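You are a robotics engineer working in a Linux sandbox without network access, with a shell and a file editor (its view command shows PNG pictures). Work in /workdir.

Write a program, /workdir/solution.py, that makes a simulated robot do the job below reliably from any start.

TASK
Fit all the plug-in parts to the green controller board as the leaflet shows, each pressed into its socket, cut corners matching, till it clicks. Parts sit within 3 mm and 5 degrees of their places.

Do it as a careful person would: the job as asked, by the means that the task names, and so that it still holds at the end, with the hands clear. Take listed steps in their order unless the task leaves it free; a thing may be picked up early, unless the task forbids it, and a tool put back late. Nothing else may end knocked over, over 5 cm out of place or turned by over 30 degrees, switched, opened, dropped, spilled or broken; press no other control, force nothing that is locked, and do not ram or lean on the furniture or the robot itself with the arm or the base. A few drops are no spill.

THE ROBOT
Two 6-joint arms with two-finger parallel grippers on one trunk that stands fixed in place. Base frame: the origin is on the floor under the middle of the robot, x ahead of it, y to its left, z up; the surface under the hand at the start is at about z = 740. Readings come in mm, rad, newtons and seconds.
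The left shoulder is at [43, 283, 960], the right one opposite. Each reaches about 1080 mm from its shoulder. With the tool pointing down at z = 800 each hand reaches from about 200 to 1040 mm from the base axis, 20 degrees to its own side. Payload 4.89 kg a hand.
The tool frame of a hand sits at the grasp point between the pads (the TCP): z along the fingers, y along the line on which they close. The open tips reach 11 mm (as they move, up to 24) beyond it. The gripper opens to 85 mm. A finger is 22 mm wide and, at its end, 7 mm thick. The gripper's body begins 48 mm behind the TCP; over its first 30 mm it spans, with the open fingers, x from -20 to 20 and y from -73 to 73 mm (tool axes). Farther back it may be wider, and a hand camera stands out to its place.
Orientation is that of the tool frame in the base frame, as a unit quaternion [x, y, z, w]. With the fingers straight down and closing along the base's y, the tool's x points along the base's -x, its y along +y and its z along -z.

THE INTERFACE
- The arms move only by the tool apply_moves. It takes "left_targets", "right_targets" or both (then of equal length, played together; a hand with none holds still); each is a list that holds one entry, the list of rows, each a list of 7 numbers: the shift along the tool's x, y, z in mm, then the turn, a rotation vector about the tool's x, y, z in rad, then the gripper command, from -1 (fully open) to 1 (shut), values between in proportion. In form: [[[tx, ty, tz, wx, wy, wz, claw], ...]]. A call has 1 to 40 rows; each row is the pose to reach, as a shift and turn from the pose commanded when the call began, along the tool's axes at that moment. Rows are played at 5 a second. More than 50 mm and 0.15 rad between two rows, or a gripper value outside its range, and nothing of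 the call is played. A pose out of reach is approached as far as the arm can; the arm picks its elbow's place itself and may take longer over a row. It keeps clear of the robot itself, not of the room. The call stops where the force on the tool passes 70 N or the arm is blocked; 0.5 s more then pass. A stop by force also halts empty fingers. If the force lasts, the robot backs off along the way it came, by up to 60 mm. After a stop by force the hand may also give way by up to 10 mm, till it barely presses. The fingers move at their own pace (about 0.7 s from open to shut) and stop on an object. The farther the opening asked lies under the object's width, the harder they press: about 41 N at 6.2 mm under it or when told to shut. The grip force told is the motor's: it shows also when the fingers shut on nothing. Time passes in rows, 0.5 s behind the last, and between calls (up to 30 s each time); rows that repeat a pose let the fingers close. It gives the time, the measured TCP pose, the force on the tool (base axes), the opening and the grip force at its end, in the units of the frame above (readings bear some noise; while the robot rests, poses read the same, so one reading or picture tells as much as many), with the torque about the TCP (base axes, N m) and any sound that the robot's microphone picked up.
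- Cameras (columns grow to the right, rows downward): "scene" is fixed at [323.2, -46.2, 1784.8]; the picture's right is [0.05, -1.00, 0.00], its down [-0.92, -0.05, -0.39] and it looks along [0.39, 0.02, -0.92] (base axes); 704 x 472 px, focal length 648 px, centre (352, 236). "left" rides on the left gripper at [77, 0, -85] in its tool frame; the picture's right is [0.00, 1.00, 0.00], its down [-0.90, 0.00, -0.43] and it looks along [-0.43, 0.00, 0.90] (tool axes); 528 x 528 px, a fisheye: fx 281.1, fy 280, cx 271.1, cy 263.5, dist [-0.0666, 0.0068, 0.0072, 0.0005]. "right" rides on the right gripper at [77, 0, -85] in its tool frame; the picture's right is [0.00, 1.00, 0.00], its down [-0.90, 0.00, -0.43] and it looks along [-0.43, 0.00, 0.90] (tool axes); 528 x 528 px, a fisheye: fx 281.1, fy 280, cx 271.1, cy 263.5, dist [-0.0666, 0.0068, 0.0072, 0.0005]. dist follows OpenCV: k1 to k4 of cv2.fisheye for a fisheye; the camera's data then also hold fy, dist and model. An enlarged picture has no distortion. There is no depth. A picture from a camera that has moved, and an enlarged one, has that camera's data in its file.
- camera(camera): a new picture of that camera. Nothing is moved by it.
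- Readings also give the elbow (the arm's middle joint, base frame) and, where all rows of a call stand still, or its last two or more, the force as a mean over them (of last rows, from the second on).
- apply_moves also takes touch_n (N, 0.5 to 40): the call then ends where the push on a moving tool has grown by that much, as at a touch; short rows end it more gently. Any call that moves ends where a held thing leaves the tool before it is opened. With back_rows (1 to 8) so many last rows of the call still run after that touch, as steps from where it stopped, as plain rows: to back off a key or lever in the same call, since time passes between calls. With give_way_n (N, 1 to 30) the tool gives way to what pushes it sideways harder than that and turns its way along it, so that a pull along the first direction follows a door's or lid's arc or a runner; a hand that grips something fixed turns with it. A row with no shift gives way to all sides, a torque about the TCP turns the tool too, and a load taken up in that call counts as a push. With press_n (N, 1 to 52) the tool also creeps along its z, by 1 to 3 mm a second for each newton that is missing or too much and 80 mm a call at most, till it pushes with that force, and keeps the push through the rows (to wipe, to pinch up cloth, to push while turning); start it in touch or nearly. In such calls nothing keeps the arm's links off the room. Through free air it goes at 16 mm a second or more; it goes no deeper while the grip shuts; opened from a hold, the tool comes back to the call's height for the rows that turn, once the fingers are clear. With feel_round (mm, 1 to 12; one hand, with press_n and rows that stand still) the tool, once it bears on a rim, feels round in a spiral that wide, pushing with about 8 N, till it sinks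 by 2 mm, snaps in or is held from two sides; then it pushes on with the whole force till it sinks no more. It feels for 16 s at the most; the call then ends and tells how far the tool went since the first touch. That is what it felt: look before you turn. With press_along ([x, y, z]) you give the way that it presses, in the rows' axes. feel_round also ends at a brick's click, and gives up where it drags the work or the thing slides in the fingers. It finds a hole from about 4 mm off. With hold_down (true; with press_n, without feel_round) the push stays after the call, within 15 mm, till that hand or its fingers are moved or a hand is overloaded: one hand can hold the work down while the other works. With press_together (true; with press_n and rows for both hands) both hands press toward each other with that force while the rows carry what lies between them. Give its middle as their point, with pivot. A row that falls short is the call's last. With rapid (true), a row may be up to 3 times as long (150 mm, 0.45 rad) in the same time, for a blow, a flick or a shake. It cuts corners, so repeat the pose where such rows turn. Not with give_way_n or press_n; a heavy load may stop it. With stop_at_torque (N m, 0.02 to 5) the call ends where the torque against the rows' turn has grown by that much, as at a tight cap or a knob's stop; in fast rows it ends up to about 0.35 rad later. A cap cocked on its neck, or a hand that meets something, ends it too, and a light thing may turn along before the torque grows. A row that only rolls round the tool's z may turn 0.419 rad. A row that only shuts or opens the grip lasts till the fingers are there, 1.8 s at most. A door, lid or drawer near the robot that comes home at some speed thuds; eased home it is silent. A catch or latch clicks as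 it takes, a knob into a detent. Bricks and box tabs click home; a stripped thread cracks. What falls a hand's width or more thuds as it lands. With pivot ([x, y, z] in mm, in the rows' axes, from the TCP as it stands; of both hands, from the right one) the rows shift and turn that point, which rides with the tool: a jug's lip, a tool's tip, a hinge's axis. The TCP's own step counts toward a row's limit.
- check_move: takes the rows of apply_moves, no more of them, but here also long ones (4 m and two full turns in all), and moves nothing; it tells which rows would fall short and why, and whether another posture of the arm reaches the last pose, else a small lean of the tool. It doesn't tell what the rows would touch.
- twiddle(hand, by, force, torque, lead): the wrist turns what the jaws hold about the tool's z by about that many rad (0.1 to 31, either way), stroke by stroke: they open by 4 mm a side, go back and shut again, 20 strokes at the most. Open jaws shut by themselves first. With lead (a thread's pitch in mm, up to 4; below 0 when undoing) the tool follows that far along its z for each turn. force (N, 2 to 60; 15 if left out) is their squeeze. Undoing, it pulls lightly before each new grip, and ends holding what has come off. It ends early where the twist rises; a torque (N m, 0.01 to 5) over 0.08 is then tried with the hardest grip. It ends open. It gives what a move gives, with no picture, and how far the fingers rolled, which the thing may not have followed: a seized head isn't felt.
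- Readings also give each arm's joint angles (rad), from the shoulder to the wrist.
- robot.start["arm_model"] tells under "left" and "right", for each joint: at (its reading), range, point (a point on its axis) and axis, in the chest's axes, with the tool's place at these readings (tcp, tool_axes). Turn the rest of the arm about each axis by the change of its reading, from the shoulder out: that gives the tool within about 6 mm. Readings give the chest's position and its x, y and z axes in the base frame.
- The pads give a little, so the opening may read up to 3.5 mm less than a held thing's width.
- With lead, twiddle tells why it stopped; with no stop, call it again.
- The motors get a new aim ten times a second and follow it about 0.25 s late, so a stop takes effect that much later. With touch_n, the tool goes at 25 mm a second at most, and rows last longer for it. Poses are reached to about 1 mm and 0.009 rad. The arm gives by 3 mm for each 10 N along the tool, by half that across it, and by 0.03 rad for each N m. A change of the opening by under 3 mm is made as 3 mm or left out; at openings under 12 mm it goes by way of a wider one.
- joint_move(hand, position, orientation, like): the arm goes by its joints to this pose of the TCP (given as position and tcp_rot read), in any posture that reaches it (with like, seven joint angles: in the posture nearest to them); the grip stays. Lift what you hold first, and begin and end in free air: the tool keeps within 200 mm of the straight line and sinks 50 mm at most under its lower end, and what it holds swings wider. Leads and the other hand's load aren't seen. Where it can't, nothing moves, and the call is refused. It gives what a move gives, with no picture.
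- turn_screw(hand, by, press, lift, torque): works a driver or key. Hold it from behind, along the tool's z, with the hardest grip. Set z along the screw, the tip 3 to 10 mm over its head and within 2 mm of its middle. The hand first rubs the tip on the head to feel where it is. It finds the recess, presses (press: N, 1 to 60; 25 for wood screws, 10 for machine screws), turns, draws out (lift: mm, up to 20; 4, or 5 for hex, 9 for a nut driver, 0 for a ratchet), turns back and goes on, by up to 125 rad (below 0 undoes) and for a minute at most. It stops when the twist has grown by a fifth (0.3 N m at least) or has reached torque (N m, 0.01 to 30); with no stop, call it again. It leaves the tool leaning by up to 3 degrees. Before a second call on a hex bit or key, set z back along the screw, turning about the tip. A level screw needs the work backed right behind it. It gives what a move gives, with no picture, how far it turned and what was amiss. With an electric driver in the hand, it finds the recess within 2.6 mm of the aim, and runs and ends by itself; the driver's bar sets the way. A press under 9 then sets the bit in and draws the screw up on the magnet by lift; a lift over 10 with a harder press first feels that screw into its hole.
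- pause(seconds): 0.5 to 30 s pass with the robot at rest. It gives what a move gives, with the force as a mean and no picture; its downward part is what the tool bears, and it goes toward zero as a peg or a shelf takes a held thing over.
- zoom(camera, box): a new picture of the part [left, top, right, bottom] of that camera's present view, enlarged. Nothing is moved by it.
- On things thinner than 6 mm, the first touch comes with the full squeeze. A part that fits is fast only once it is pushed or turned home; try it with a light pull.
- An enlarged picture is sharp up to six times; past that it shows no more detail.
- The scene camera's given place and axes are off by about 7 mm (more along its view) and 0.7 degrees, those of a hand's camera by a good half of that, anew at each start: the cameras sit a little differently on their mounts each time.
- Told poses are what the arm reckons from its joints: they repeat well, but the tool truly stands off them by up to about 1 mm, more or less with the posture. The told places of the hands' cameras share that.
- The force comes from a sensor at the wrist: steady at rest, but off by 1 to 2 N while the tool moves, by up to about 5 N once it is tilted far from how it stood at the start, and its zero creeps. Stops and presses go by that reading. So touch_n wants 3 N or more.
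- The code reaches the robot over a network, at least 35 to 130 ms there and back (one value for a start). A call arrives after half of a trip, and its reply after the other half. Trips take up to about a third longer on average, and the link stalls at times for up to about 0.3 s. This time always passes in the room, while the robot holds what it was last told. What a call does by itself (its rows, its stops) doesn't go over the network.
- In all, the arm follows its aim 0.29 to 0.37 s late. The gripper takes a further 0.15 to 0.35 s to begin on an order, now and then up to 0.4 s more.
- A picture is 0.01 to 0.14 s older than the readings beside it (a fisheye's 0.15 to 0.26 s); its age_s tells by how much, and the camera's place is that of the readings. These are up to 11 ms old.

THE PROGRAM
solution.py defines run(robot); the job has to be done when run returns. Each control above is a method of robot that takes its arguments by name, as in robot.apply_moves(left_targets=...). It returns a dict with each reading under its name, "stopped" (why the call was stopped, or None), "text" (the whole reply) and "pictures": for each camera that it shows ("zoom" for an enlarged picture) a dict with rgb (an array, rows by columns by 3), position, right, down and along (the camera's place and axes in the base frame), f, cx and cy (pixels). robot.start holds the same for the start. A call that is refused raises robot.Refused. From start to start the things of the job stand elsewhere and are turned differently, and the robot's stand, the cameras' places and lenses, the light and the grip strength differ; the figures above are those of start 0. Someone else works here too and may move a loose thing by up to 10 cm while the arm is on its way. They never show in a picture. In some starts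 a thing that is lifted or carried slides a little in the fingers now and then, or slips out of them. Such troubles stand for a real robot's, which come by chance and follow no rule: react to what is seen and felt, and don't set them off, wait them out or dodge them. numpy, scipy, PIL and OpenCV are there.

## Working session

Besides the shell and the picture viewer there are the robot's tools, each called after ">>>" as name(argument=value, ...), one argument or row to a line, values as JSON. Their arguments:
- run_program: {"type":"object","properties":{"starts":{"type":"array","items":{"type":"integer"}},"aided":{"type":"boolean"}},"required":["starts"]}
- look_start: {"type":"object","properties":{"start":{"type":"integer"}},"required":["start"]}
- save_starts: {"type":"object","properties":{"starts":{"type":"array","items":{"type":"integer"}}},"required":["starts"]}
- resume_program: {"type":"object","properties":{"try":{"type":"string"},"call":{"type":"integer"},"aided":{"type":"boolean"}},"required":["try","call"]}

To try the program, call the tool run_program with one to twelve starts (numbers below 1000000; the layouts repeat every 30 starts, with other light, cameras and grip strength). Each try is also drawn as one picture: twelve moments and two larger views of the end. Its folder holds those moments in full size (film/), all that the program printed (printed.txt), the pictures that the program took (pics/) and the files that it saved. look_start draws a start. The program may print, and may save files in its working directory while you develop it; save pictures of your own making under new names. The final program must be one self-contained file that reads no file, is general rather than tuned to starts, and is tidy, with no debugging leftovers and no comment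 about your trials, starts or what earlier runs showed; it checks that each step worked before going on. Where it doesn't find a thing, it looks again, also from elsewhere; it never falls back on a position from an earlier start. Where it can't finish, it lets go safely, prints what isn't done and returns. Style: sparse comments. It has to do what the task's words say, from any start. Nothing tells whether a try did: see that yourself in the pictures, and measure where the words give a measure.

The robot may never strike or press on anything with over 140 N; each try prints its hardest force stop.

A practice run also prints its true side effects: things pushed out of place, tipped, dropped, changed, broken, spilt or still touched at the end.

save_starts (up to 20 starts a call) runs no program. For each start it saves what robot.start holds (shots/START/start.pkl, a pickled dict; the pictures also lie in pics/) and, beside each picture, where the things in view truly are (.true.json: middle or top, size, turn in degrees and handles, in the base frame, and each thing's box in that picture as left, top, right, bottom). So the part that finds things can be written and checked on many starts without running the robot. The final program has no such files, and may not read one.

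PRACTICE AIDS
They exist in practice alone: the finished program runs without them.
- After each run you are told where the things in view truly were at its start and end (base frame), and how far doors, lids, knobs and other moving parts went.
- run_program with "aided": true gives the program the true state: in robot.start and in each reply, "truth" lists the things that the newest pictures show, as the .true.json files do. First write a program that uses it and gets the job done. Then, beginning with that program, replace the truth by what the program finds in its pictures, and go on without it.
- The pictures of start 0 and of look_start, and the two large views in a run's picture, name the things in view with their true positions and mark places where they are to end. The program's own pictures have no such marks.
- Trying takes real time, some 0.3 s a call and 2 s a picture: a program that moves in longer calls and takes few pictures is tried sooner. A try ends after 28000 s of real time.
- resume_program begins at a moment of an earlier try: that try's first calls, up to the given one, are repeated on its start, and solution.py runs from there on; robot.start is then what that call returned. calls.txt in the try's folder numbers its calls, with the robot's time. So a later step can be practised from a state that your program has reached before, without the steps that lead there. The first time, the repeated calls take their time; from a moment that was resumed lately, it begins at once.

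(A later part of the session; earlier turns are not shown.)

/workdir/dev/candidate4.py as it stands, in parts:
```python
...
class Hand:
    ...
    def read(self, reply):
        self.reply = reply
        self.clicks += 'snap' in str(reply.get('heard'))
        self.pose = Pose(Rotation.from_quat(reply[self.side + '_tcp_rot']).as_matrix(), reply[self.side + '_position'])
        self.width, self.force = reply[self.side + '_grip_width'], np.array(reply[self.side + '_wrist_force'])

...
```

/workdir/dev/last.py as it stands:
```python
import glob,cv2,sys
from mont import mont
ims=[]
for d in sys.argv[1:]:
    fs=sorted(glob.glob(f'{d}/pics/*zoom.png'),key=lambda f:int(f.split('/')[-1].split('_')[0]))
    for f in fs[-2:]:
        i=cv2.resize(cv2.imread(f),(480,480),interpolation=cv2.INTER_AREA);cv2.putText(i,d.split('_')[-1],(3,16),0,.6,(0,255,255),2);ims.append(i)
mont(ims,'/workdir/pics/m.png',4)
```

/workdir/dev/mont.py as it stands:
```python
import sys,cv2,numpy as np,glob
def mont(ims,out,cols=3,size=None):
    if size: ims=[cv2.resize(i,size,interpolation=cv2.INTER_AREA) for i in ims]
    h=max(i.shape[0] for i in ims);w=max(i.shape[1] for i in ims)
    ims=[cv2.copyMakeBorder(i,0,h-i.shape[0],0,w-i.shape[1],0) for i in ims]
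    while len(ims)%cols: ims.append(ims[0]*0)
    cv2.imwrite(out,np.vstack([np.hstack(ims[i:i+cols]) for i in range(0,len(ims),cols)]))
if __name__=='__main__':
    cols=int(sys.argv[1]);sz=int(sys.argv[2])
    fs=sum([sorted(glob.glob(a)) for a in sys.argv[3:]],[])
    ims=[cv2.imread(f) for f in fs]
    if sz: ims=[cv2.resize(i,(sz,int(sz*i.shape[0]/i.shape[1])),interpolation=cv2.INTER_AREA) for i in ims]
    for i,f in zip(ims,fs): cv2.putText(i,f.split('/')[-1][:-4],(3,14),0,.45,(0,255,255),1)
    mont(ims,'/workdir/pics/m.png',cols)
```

>>> run_program(
  starts=[19004,20025,21016,22007],
)

```text
start 19004: the program ran to its end; ended at 1798 s after 978 calls; force stops 0; side effects: none; picture: runs/066_start19004/film.png
truly, at the start (base frame, mm): grey timer module middle [432.0, -235.0, 747.0], turned -154.0 degrees; blue relay board middle [498.0, -336.0, 749.0], turned -49.0 degrees; blue relay board middle [479.0, 299.0, 749.0], turned -63.0 degrees; blue relay board middle [435.0, 325.0, 749.0], turned -1.0 degrees; black buzzer board middle [759.0, 374.0, 753.0], turned 90.0 degrees; orange fuse carrier middle [641.0, 176.0, 749.0], turned -2.0 degrees; red fuse carrier middle [823.0, -371.0, 746.0], turned -107.0 degrees; red lamp board middle [632.0, 287.0, 755.0], turned 45.0 degrees; yellow lamp board middle [694.0, -397.0, 748.0], turned 59.0 degrees; green lamp board middle [474.0, 37.0, 748.0], turned -62.0 degrees; green lamp board middle [582.0, -399.0, 748.0], turned -66.0 degrees; red lamp board middle [543.0, -293.0, 748.0], turned -49.0 degrees; yellow lamp board middle [714.0, 167.0, 748.0], turned -19.0 degrees; white coding block middle [813.0, -246.0, 746.0], turned 113.0 degrees; orange terminal block middle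 [780.0, 331.0, 747.0], turned -47.0 degrees; grey terminal block middle [723.0, -256.0, 752.0], turned -141.0 degrees
truly, at the end (base frame, mm): grey timer module middle [660.0, 98.0, 777.0], turned -89.0 degrees; blue relay board middle [660.0, -38.0, 775.0], turned -90.0 degrees; blue relay board middle [660.0, 40.0, 775.0], turned -90.0 degrees; blue relay board middle [660.0, 1.0, 775.0], turned -90.0 degrees; black buzzer board middle [660.0, -86.0, 774.0], turned -90.0 degrees; orange fuse carrier middle [612.0, 112.0, 773.0], turned -89.0 degrees; red fuse carrier middle [612.0, 74.0, 773.0], turned -90.0 degrees; red lamp board middle [612.0, -72.0, 777.0], turned -90.0 degrees; yellow lamp board middle [612.0, -99.0, 777.0], turned -90.0 degrees; green lamp board middle [612.0, -18.0, 777.0], turned -89.0 degrees; green lamp board middle [612.0, -45.0, 777.0], turned -90.0 degrees; red lamp board middle [612.0, 36.0, 777.0], turned -91.0 degrees; yellow lamp board middle [612.0, 9.0, 777.0], turned -90.0 degrees; white coding block middle [564.0, 116.0, 774.0], turned -90.0 degrees; orange terminal block middle [564.0, 44.0, 773.0], turned -90.0 degrees; grey terminal block middle [564.0, 4.0, 773.0], turned -90.0 degrees
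All parts are fitted.

start 20025: the program ran to its end; ended at 1871 s after 942 calls; force stops 0; side effects: none; picture: runs/066_start20025/film.png
truly, at the start (base frame, mm): grey timer module middle [724.0, -480.0, 747.0], turned 161.0 degrees; blue relay board middle [550.0, -312.0, 749.0], turned -62.0 degrees; blue relay board middle [610.0, 133.0, 749.0], turned -180.0 degrees; blue relay board middle [665.0, 302.0, 749.0], turned -86.0 degrees; black buzzer board middle [922.0, 65.0, 753.0], turned 160.0 degrees; orange fuse carrier middle [881.0, 244.0, 746.0], turned 8.0 degrees; red fuse carrier middle [511.0, -143.0, 746.0], turned 92.0 degrees; red lamp board middle [467.0, 173.0, 748.0], turned -141.0 degrees; yellow lamp board middle [806.0, -490.0, 748.0], turned 49.0 degrees; green lamp board middle [831.0, 133.0, 748.0], turned -161.0 degrees; green lamp board middle [840.0, -165.0, 748.0], turned -47.0 degrees; red lamp board middle [837.0, 10.0, 748.0], turned 109.0 degrees; yellow lamp board middle [584.0, -134.0, 748.0], turned -83.0 degrees; white coding block middle [746.0, -369.0, 753.0], turned 86.0 degrees; orange terminal block middle [761.0, 278.0, 747.0], turned 144.0 degrees; grey terminal block middle [626.0, -309.0, 747.0], turned 120.0 degrees
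truly, at the end (base frame, mm): grey timer module middle [760.0, -2.0, 778.0], turned -90.0 degrees; blue relay board middle [760.0, -60.0, 775.0], turned -90.0 degrees; blue relay board middle [760.0, -99.0, 775.0], turned -90.0 degrees; blue relay board middle [760.0, -138.0, 775.0], turned -90.0 degrees; black buzzer board middle [760.0, -186.0, 774.0], turned -90.0 degrees; orange fuse carrier middle [712.0, 12.0, 773.0], turned -90.0 degrees; red fuse carrier middle [712.0, -25.0, 773.0], turned -90.0 degrees; red lamp board middle [712.0, -64.0, 777.0], turned -90.0 degrees; yellow lamp board middle [712.0, -199.0, 777.0], turned -90.0 degrees; green lamp board middle [712.0, -145.0, 777.0], turned -90.0 degrees; green lamp board middle [712.0, -118.0, 777.0], turned -90.0 degrees; red lamp board middle [712.0, -172.0, 777.0], turned -90.0 degrees; yellow lamp board middle [712.0, -91.0, 777.0], turned -90.0 degrees; white coding block middle [664.0, 16.0, 774.0], turned -90.0 degrees; orange terminal block middle [664.0, -56.0, 773.0], turned -91.0 degrees; grey terminal block middle [664.0, -96.0, 773.0], turned -90.0 degrees
All parts are fitted.

start 21016: the program ran to its end; ended at 1908 s after 1008 calls; force stops 0; side effects: none; picture: runs/066_start21016/film.png
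truly, at the start (base frame, mm): grey timer module middle [785.0, -167.0, 747.0], turned -21.0 degrees; blue relay board middle [445.0, -356.0, 749.0], turned -8.0 degrees; blue relay board middle [912.0, 208.0, 749.0], turned 60.0 degrees; blue relay board middle [734.0, 195.0, 756.0], turned -105.0 degrees; black buzzer board middle [550.0, 181.0, 753.0], turned 146.0 degrees; orange fuse carrier middle [663.0, 311.0, 750.0], turned 87.0 degrees; red fuse carrier middle [794.0, -35.0, 746.0], turned -33.0 degrees; red lamp board middle [479.0, 151.0, 748.0], turned 125.0 degrees; yellow lamp board middle [766.0, -393.0, 748.0], turned 29.0 degrees; green lamp board middle [855.0, 259.0, 748.0], turned 47.0 degrees; green lamp board middle [512.0, -238.0, 748.0], turned -94.0 degrees; red lamp board middle [698.0, -312.0, 755.0], turned 121.0 degrees; yellow lamp board middle [718.0, 324.0, 748.0], turned 160.0 degrees; white coding block middle [536.0, -181.0, 746.0], turned 58.0 degrees; orange terminal block middle [791.0, 117.0, 747.0], turned -51.0 degrees; grey terminal block middle [656.0, -264.0, 754.0], turned 64.0 degrees
truly, at the end (base frame, mm): grey timer module middle [709.0, 48.0, 778.0], turned -90.0 degrees; blue relay board middle [710.0, -10.0, 775.0], turned -89.0 degrees; blue relay board middle [710.0, -88.0, 775.0], turned -90.0 degrees; blue relay board middle [710.0, -49.0, 775.0], turned -90.0 degrees; black buzzer board middle [710.0, -136.0, 774.0], turned -90.0 degrees; orange fuse carrier middle [661.0, 62.0, 773.0], turned -90.0 degrees; red fuse carrier middle [661.0, 24.0, 773.0], turned -90.0 degrees; red lamp board middle [662.0, -14.0, 777.0], turned -91.0 degrees; yellow lamp board middle [662.0, -149.0, 777.0], turned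 -90.0 degrees; green lamp board middle [662.0, -95.0, 777.0], turned -89.0 degrees; green lamp board middle [662.0, -68.0, 777.0], turned -89.0 degrees; red lamp board middle [662.0, -122.0, 777.0], turned -89.0 degrees; yellow lamp board middle [662.0, -41.0, 777.0], turned -90.0 degrees; white coding block middle [613.0, 66.0, 774.0], turned -90.0 degrees; orange terminal block middle [614.0, -6.0, 773.0], turned -90.0 degrees; grey terminal block middle [614.0, -46.0, 773.0], turned -90.0 degrees
GREEN 2: the green lamp is not where it was seen
All parts are fitted.

start 22007: the program ran to its end; ended at 1864 s after 928 calls; force stops 0; side effects: none; picture: runs/066_start22007/film.png
truly, at the start (base frame, mm): grey timer module middle [839.0, -61.0, 747.0], turned 82.0 degrees; blue relay board middle [645.0, -207.0, 749.0], turned 157.0 degrees; blue relay board middle [808.0, 320.0, 756.0], turned -105.0 degrees; blue relay board middle [823.0, 257.0, 750.0], turned -86.0 degrees; black buzzer board middle [781.0, 396.0, 753.0], turned -167.0 degrees; orange fuse carrier middle [628.0, 238.0, 746.0], turned 4.0 degrees; red fuse carrier middle [851.0, -222.0, 746.0], turned -65.0 degrees; red lamp board middle [914.0, 363.0, 748.0], turned 153.0 degrees; yellow lamp board middle [543.0, -109.0, 748.0], turned -104.0 degrees; green lamp board middle [555.0, 163.0, 748.0], turned 59.0 degrees; green lamp board middle [917.0, -278.0, 748.0], turned 172.0 degrees; red lamp board middle [574.0, -42.0, 748.0], turned -102.0 degrees; yellow lamp board middle [631.0, 383.0, 748.0], turned -179.0 degrees; white coding block middle [818.0, -131.0, 746.0], turned -149.0 degrees; orange terminal block middle [584.0, 7.0, 747.0], turned 25.0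 degrees; grey terminal block middle [843.0, -350.0, 747.0], turned -116.0 degrees
truly, at the end (base frame, mm): grey timer module middle [759.0, 98.0, 778.0], turned -90.0 degrees; blue relay board middle [760.0, 40.0, 775.0], turned -90.0 degrees; blue relay board middle [760.0, -37.0, 775.0], turned -90.0 degrees; blue relay board middle [760.0, 2.0, 775.0], turned -89.0 degrees; black buzzer board middle [760.0, -85.0, 774.0], turned -90.0 degrees; orange fuse carrier middle [711.0, 112.0, 773.0], turned -89.0 degrees; red fuse carrier middle [711.0, 74.0, 773.0], turned -89.0 degrees; red lamp board middle [712.0, -72.0, 777.0], turned -90.0 degrees; yellow lamp board middle [712.0, 9.0, 777.0], turned -89.0 degrees; green lamp board middle [712.0, -18.0, 777.0], turned -92.0 degrees; green lamp board middle [712.0, -45.0, 777.0], turned -90.0 degrees; red lamp board middle [712.0, 36.0, 777.0], turned -90.0 degrees; yellow lamp board middle [712.0, -99.0, 777.0], turned -90.0 degrees; white coding block middle [663.0, 116.0, 774.0], turned -90.0 degrees; orange terminal block middle [663.0, 44.0, 773.0], turned -90.0 degrees; grey terminal block middle [664.0, 4.0, 773.0], turned -89.0 degrees
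All parts are fitted.
```

```bash
cd /workdir && md5sum solution.py && python3 dev/last.py runs/066_* && for d in runs/066_*; do echo "== $d"; cat $d/printed.txt; done
```

```text
9fedb74fe554f8aef1d2667e07c7f92a  solution.py
== runs/066_start19004
All parts are fitted.
== runs/066_start20025
All parts are fitted.
== runs/066_start21016
GREEN 2: the green lamp is not where it was seen
All parts are fitted.
== runs/066_start22007
All parts are fitted.
```

View /workdir/pics/m.png

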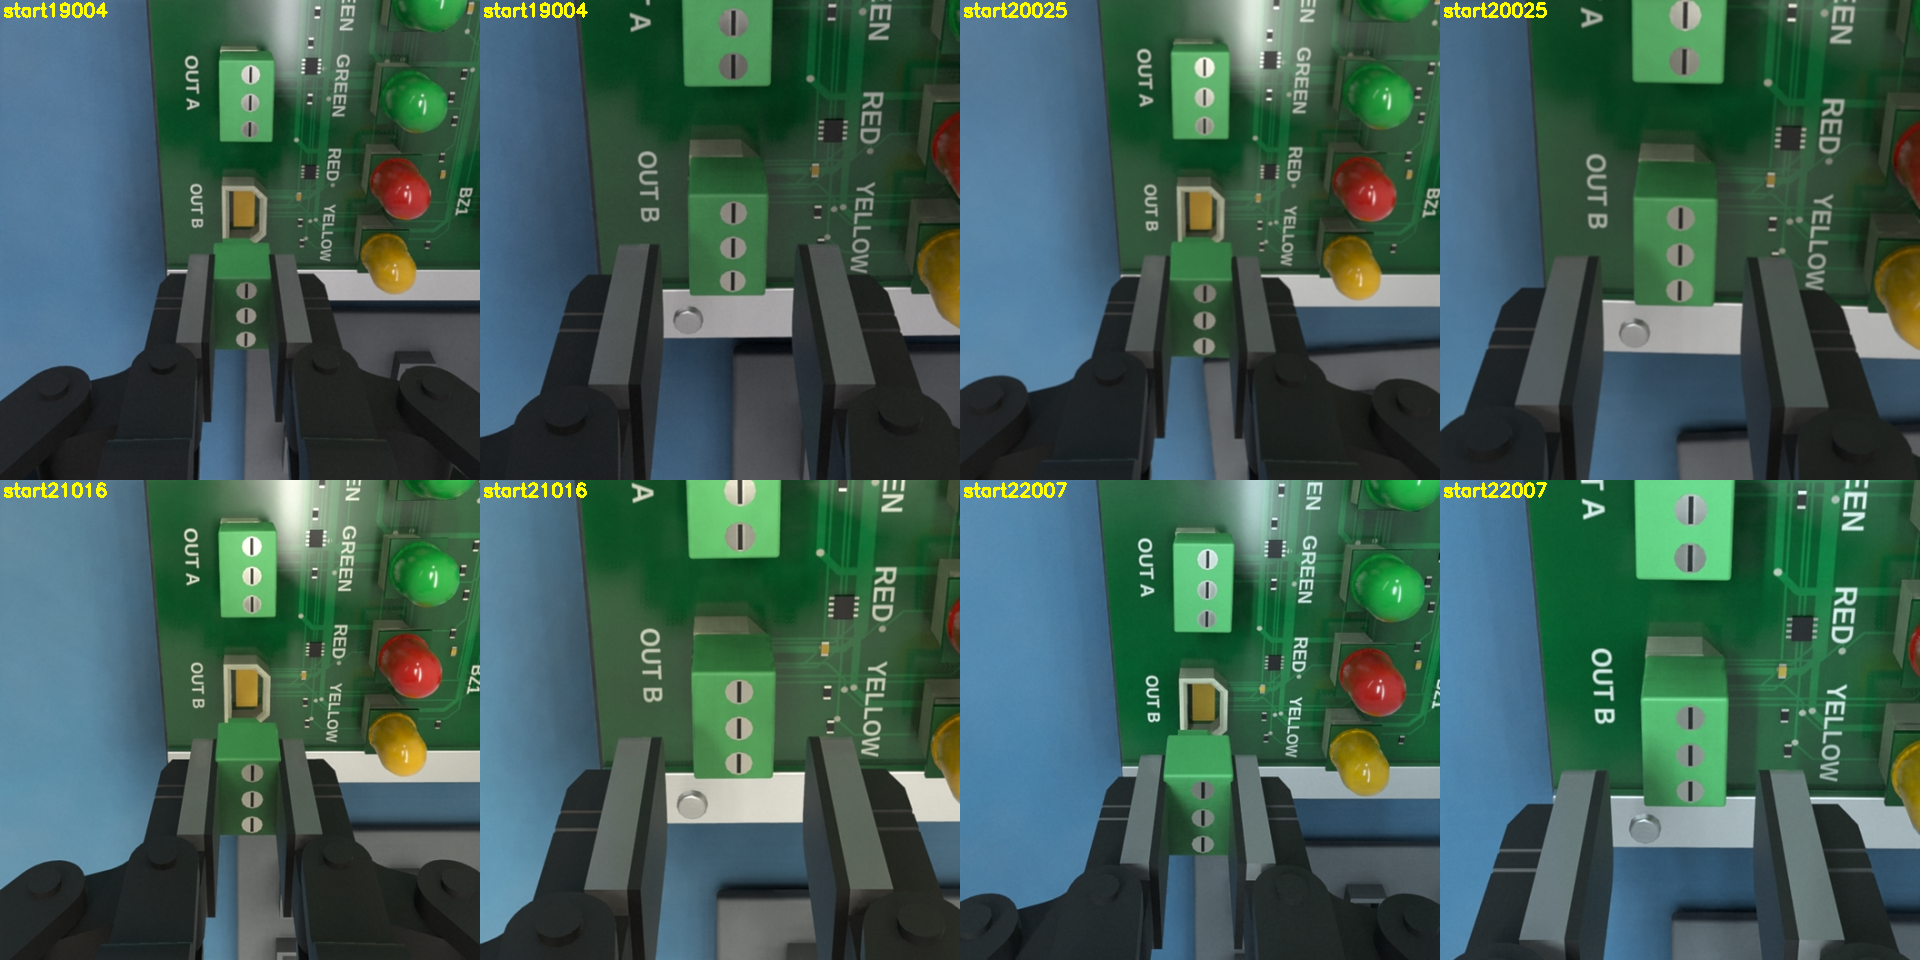

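>>> run_program(
  starts=[23028,24021,25012,26003],
)

```text
start 23028: the program ran to its end; ended at 1950 s after 1026 calls; force stops 0; side effects: none; picture: runs/067_start23028/film.png
truly, at the start (base frame, mm): grey timer module middle [518.0, -185.0, 747.0], turned 75.0 degrees; blue relay board middle [770.0, -436.0, 749.0], turned 149.0 degrees; blue relay board middle [718.0, 285.0, 757.0], turned -134.0 degrees; blue relay board middle [524.0, 324.0, 749.0], turned 63.0 degrees; black buzzer board middle [834.0, 177.0, 752.0], turned 177.0 degrees; orange fuse carrier middle [772.0, 342.0, 746.0], turned 135.0 degrees; red fuse carrier middle [816.0, -354.0, 751.0], turned -119.0 degrees; red lamp board middle [829.0, -20.0, 748.0], turned -176.0 degrees; yellow lamp board middle [549.0, -43.0, 748.0], turned 136.0 degrees; green lamp board middle [905.0, 237.0, 748.0], turned 100.0 degrees; green lamp board middle [816.0, -108.0, 748.0], turned -49.0 degrees; red lamp board middle [557.0, -357.0, 748.0], turned -111.0 degrees; yellow lamp board middle [550.0, 53.0, 748.0], turned -149.0 degrees; white coding block middle [600.0, -415.0, 746.0], turned 111.0 degrees; orange terminal block middle [824.0, 101.0, 747.0], turned -140.0 degrees; grey terminal block middle [758.0, -284.0, 754.0], turned 80.0 degrees
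truly, at the end (base frame, mm): grey timer module middle [760.0, 48.0, 777.0], turned -89.0 degrees; blue relay board middle [760.0, -88.0, 775.0], turned -90.0 degrees; blue relay board middle [760.0, -10.0, 775.0], turned -90.0 degrees; blue relay board middle [760.0, -49.0, 775.0], turned -90.0 degrees; black buzzer board middle [760.0, -136.0, 774.0], turned -90.0 degrees; orange fuse carrier middle [712.0, 62.0, 773.0], turned -90.0 degrees; red fuse carrier middle [712.0, 24.0, 773.0], turned -90.0 degrees; red lamp board middle [712.0, -14.0, 777.0], turned -90.0 degrees; yellow lamp board middle [712.0, -41.0, 777.0], turned -90.0 degrees; green lamp board middle [712.0, -95.0, 777.0], turned -90.0 degrees; green lamp board middle [712.0, -68.0, 777.0], turned -90.0 degrees; red lamp board middle [712.0, -122.0, 777.0], turned -90.0 degrees; yellow lamp board middle [712.0, -149.0, 777.0], turned -90.0 degrees; white coding block middle [664.0, 66.0, 774.0], turned -90.0 degrees; orange terminal block middle [664.0, -6.0, 773.0], turned -90.0 degrees; grey terminal block middle [664.0, -46.0, 773.0], turned -90.0 degrees
K3: the relay is not as expected
K3: the relay is not where it was seen
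All parts are fitted.

start 24021: the program ran to its end; ended at 1935 s after 983 calls; force stops 0; side effects: none; picture: runs/067_start24021/film.png
truly, at the start (base frame, mm): grey timer module middle [527.0, -255.0, 764.0], turned -150.0 degrees; blue relay board middle [439.0, -424.0, 749.0], turned 48.0 degrees; blue relay board middle [395.0, -69.0, 749.0], turned -17.0 degrees; blue relay board middle [518.0, 130.0, 754.0], turned -15.0 degrees; black buzzer board middle [613.0, 288.0, 760.0], turned 145.0 degrees; orange fuse carrier middle [540.0, 293.0, 753.0], turned -90.0 degrees; red fuse carrier middle [728.0, 13.0, 746.0], turned -71.0 degrees; red lamp board middle [424.0, 238.0, 748.0], turned -124.0 degrees; yellow lamp board middle [624.0, -424.0, 748.0], turned -77.0 degrees; green lamp board middle [443.0, 179.0, 748.0], turned 60.0 degrees; green lamp board middle [703.0, -364.0, 748.0], turned 14.0 degrees; red lamp board middle [642.0, -348.0, 755.0], turned -128.0 degrees; yellow lamp board middle [753.0, 292.0, 748.0], turned -88.0 degrees; white coding block middle [695.0, -414.0, 746.0], turned 120.0 degrees; orange terminal block middle [391.0, 122.0, 747.0], turned -170.0 degrees; grey terminal block middle [423.0, -369.0, 747.0], turned 88.0 degrees
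truly, at the end (base frame, mm): grey timer module middle [610.0, 48.0, 778.0], turned -89.0 degrees; blue relay board middle [610.0, -88.0, 775.0], turned -90.0 degrees; blue relay board middle [610.0, -10.0, 775.0], turned -90.0 degrees; blue relay board middle [610.0, -49.0, 775.0], turned -90.0 degrees; black buzzer board middle [610.0, -136.0, 774.0], turned -91.0 degrees; orange fuse carrier middle [562.0, 62.0, 773.0], turned -90.0 degrees; red fuse carrier middle [562.0, 24.0, 773.0], turned -89.0 degrees; red lamp board middle [562.0, -14.0, 777.0], turned -90.0 degrees; yellow lamp board middle [562.0, -41.0, 777.0], turned -90.0 degrees; green lamp board middle [562.0, -68.0, 777.0], turned -90.0 degrees; green lamp board middle [562.0, -95.0, 777.0], turned -90.0 degrees; red lamp board middle [562.0, -122.0, 777.0], turned -89.0 degrees; yellow lamp board middle [562.0, -149.0, 777.0], turned -91.0 degrees; white coding block middle [514.0, 66.0, 774.0], turned -90.0 degrees; orange terminal block middle [514.0, -6.0, 773.0], turned -90.0 degrees; grey terminal block middle [514.0, -46.0, 773.0], turned -90.0 degrees
12 V IN: stopped in row 15 (right hand): the held thing left the tool; the commanded pose is now the measured one
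All parts are fitted.

start 25012: the program ran to its end; ended at 1867 s after 988 calls; force stops 0; side effects: none; picture: runs/067_start25012/film.png
truly, at the start (base frame, mm): grey timer module middle [688.0, -42.0, 747.0], turned 90.0 degrees; blue relay board middle [716.0, -362.0, 749.0], turned -60.0 degrees; blue relay board middle [389.0, 105.0, 749.0], turned 18.0 degrees; blue relay board middle [707.0, 133.0, 749.0], turned 103.0 degrees; black buzzer board middle [390.0, 34.0, 753.0], turned -105.0 degrees; orange fuse carrier middle [701.0, 335.0, 746.0], turned 13.0 degrees; red fuse carrier middle [541.0, -444.0, 746.0], turned -108.0 degrees; red lamp board middle [560.0, 121.0, 749.0], turned 175.0 degrees; yellow lamp board middle [421.0, -173.0, 748.0], turned -70.0 degrees; green lamp board middle [449.0, 306.0, 748.0], turned -92.0 degrees; green lamp board middle [651.0, -235.0, 755.0], turned -175.0 degrees; red lamp board middle [709.0, -237.0, 748.0], turned 144.0 degrees; yellow lamp board middle [698.0, 43.0, 748.0], turned -131.0 degrees; white coding block middle [465.0, -278.0, 746.0], turned 115.0 degrees; orange terminal block middle [464.0, 141.0, 747.0], turned 67.0 degrees; grey terminal block middle [699.0, -311.0, 747.0], turned -178.0 degrees
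truly, at the end (base frame, mm): grey timer module middle [610.0, 48.0, 778.0], turned -90.0 degrees; blue relay board middle [610.0, -88.0, 775.0], turned -90.0 degrees; blue relay board middle [610.0, -10.0, 775.0], turned -90.0 degrees; blue relay board middle [610.0, -49.0, 775.0], turned -90.0 degrees; black buzzer board middle [610.0, -136.0, 774.0], turned -90.0 degrees; orange fuse carrier middle [562.0, 62.0, 773.0], turned -90.0 degrees; red fuse carrier middle [562.0, 24.0, 773.0], turned -90.0 degrees; red lamp board middle [562.0, -14.0, 777.0], turned -90.0 degrees; yellow lamp board middle [562.0, -41.0, 777.0], turned -90.0 degrees; green lamp board middle [562.0, -95.0, 777.0], turned -90.0 degrees; green lamp board middle [562.0, -68.0, 777.0], turned -90.0 degrees; red lamp board middle [562.0, -122.0, 777.0], turned -90.0 degrees; yellow lamp board middle [562.0, -149.0, 777.0], turned -90.0 degrees; white coding block middle [514.0, 66.0, 774.0], turned -90.0 degrees; orange terminal block middle [514.0, -6.0, 773.0], turned -89.0 degrees; grey terminal block middle [514.0, -46.0, 773.0], turned -90.0 degrees
All parts are fitted.

start 26003: the program ran to its end; ended at 1859 s after 979 calls; force stops 0; side effects: none; picture: runs/067_start26003/film.png
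truly, at the start (base frame, mm): grey timer module middle [780.0, -341.0, 747.0], turned -168.0 degrees; blue relay board middle [479.0, 32.0, 749.0], turned -58.0 degrees; blue relay board middle [451.0, -27.0, 749.0], turned 15.0 degrees; blue relay board middle [430.0, 113.0, 749.0], turned 45.0 degrees; black buzzer board middle [609.0, 289.0, 760.0], turned -99.0 degrees; orange fuse carrier middle [622.0, 345.0, 753.0], turned -100.0 degrees; red fuse carrier middle [453.0, -230.0, 746.0], turned -2.0 degrees; red lamp board middle [778.0, 295.0, 748.0], turned 125.0 degrees; yellow lamp board middle [701.0, -371.0, 748.0], turned 167.0 degrees; green lamp board middle [615.0, 169.0, 748.0], turned -159.0 degrees; green lamp board middle [623.0, -370.0, 748.0], turned 111.0 degrees; red lamp board middle [757.0, -259.0, 748.0], turned -126.0 degrees; yellow lamp board middle [659.0, 392.0, 748.0], turned -112.0 degrees; white coding block middle [723.0, -47.0, 746.0], turned 108.0 degrees; orange terminal block middle [422.0, 212.0, 747.0], turned 109.0 degrees; grey terminal block middle [548.0, -362.0, 747.0], turned -41.0 degrees
truly, at the end (base frame, mm): grey timer module middle [660.0, 98.0, 777.0], turned -89.0 degrees; blue relay board middle [660.0, 40.0, 775.0], turned -89.0 degrees; blue relay board middle [660.0, 1.0, 775.0], turned -89.0 degrees; blue relay board middle [660.0, -38.0, 775.0], turned -90.0 degrees; black buzzer board middle [660.0, -86.0, 774.0], turned -90.0 degrees; orange fuse carrier middle [612.0, 112.0, 773.0], turned -90.0 degrees; red fuse carrier middle [612.0, 75.0, 773.0], turned -90.0 degrees; red lamp board middle [612.0, -72.0, 777.0], turned -90.0 degrees; yellow lamp board middle [612.0, -99.0, 777.0], turned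 -90.0 degrees; green lamp board middle [612.0, -18.0, 777.0], turned -90.0 degrees; green lamp board middle [612.0, -45.0, 777.0], turned -90.0 degrees; red lamp board middle [612.0, 36.0, 777.0], turned -90.0 degrees; yellow lamp board middle [612.0, 9.0, 777.0], turned -90.0 degrees; white coding block middle [564.0, 116.0, 774.0], turned -90.0 degrees; orange terminal block middle [564.0, 44.0, 773.0], turned -89.0 degrees; grey terminal block middle [564.0, 4.0, 773.0], turned -90.0 degrees
All parts are fitted.
```

```bash
cd /workdir && md5sum solution.py && python3 dev/last.py runs/067_* && for d in runs/065_* runs/066_* runs/067_*; do echo "== $d"; cat $d/printed.txt; echo; done
```

```text
9fedb74fe554f8aef1d2667e07c7f92a  solution.py
== runs/065_start15004
All parts are fitted.

== runs/065_start16025
YELLOW 2: the yellow lamp has shifted in the fingers
All parts are fitted.

== runs/065_start17019
All parts are fitted.

== runs/065_start18010
BZ1: the buzzer is not where it was seen
K3: stopped in row 9 (left hand): the held thing left the tool; the commanded pose is now the measured one
F2: stopped in row 6 (right hand): the held thing left the tool; the commanded pose is now the measured one
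All parts are fitted.

== runs/066_start19004
All parts are fitted.

== runs/066_start20025
All parts are fitted.

== runs/066_start21016
GREEN 2: the green lamp is not where it was seen
All parts are fitted.

== runs/066_start22007
All parts are fitted.

== runs/067_start23028
K3: the relay is not as expected
K3: the relay is not where it was seen
All parts are fitted.

== runs/067_start24021
12 V IN: stopped in row 15 (right hand): the held thing left the tool; the commanded pose is now the measured one
All parts are fitted.

== runs/067_start25012
All parts are fitted.

== runs/067_start26003
All parts are fitted.
```

View /workdir/pics/m.png

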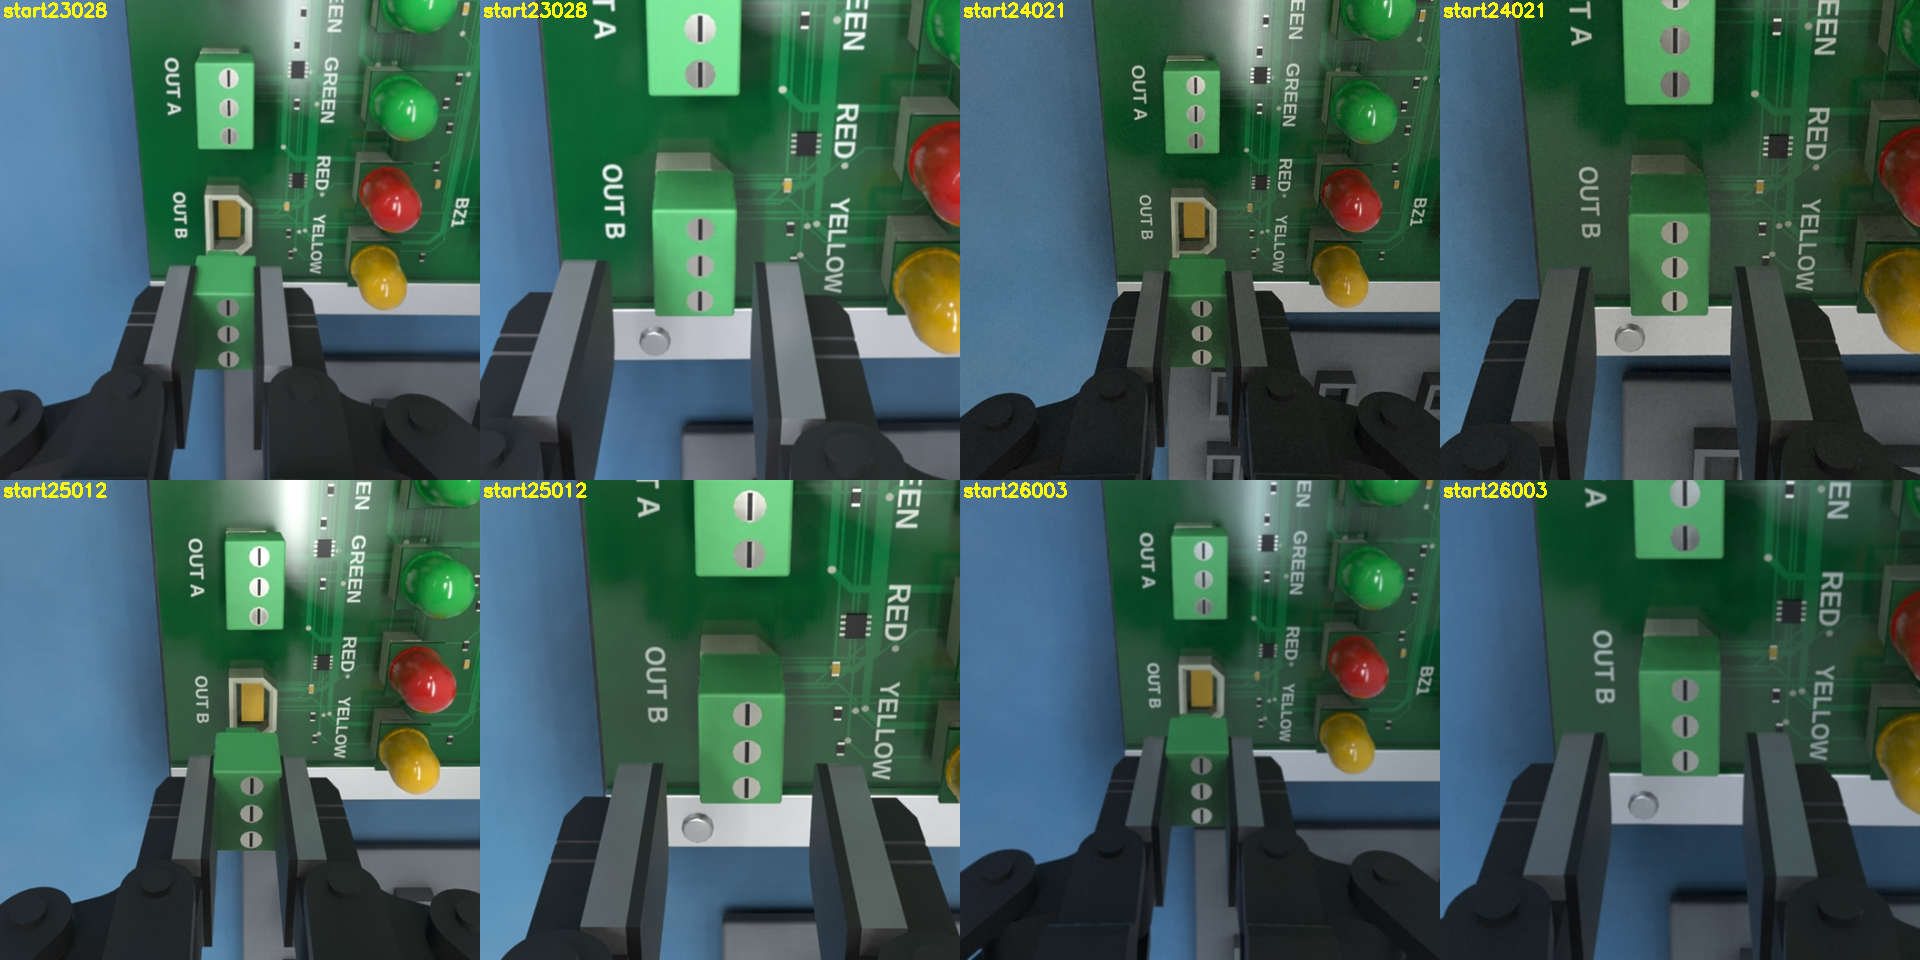

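View /workdir/runs/067_start24021/film.png

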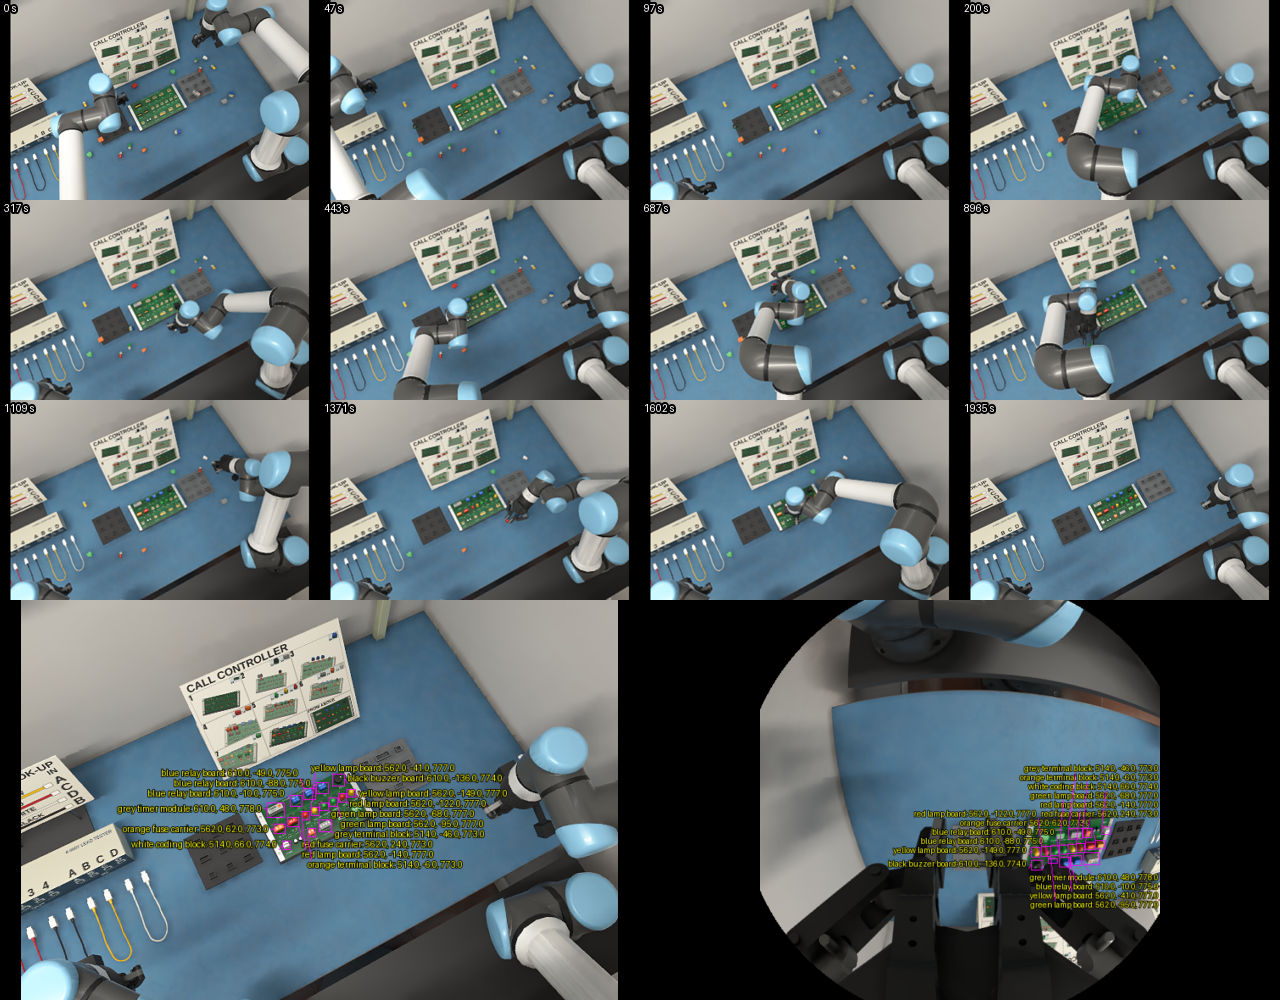

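```bash
cd /workdir && cmp solution.py dev/candidate4.py && python3 -c "import ast;ast.parse(open('solution.py').read());print('parses')" && grep -nE "^(import|from) " solution.py; echo "-- file access / aids:"; grep -nE "open\(|pickle|imread|imwrite|np\.(load|save)|truth|TODO|debug" solution.py; echo "-- prints:"; grep -n "print(" solution.py; echo "-- comments:"; grep -n "#" solution.py
```

```text
parses
6:from copy import copy
7:from functools import cache
8:from itertools import islice, product
10:import cv2
11:import numpy as np
12:from numpy.lib.stride_tricks import sliding_window_view
13:from scipy import ndimage, sparse
14:from scipy.spatial import ConvexHull
15:from scipy.spatial.transform import Rotation
-- file access / aids:
-- prints:
1854:            print(f'{socket[0]}: it sits and was pressed with all the force, but no click was heard')
1901:            print('while recovering:', mishap)
1923:                print(f'{socket[0]}: {mishap}')
1935:                print('while surveying:', mishap)
1951:        print('Giving up:', mishap)
1953:    print('Not done: ' + ', '.join(missing) if missing else 'All parts are fitted.')
-- comments:
214:# For each material: the two ends of its range of log(R/G), log(B/G), a tolerance, and limits of its log brightness.
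235:# Not a part, but much like the coding block.
239:# On top of the parts without cut corners: the text, its width and height, and whether it is light (1) or dark (-1).
242:# The leaflet's steps in order: socket label, part, and the socket's place on the board
243:# (x to the right, y toward the cut corners, z = 0 at the sockets' rims).
1461:    # Moving
1506:    # Getting to know the bench
1650:    # Handling a part
1771:    # Fitting a part
1805:        # The black sockets' contacts grip right below the rim, the others only near the bottom.
1857:    # The job
```

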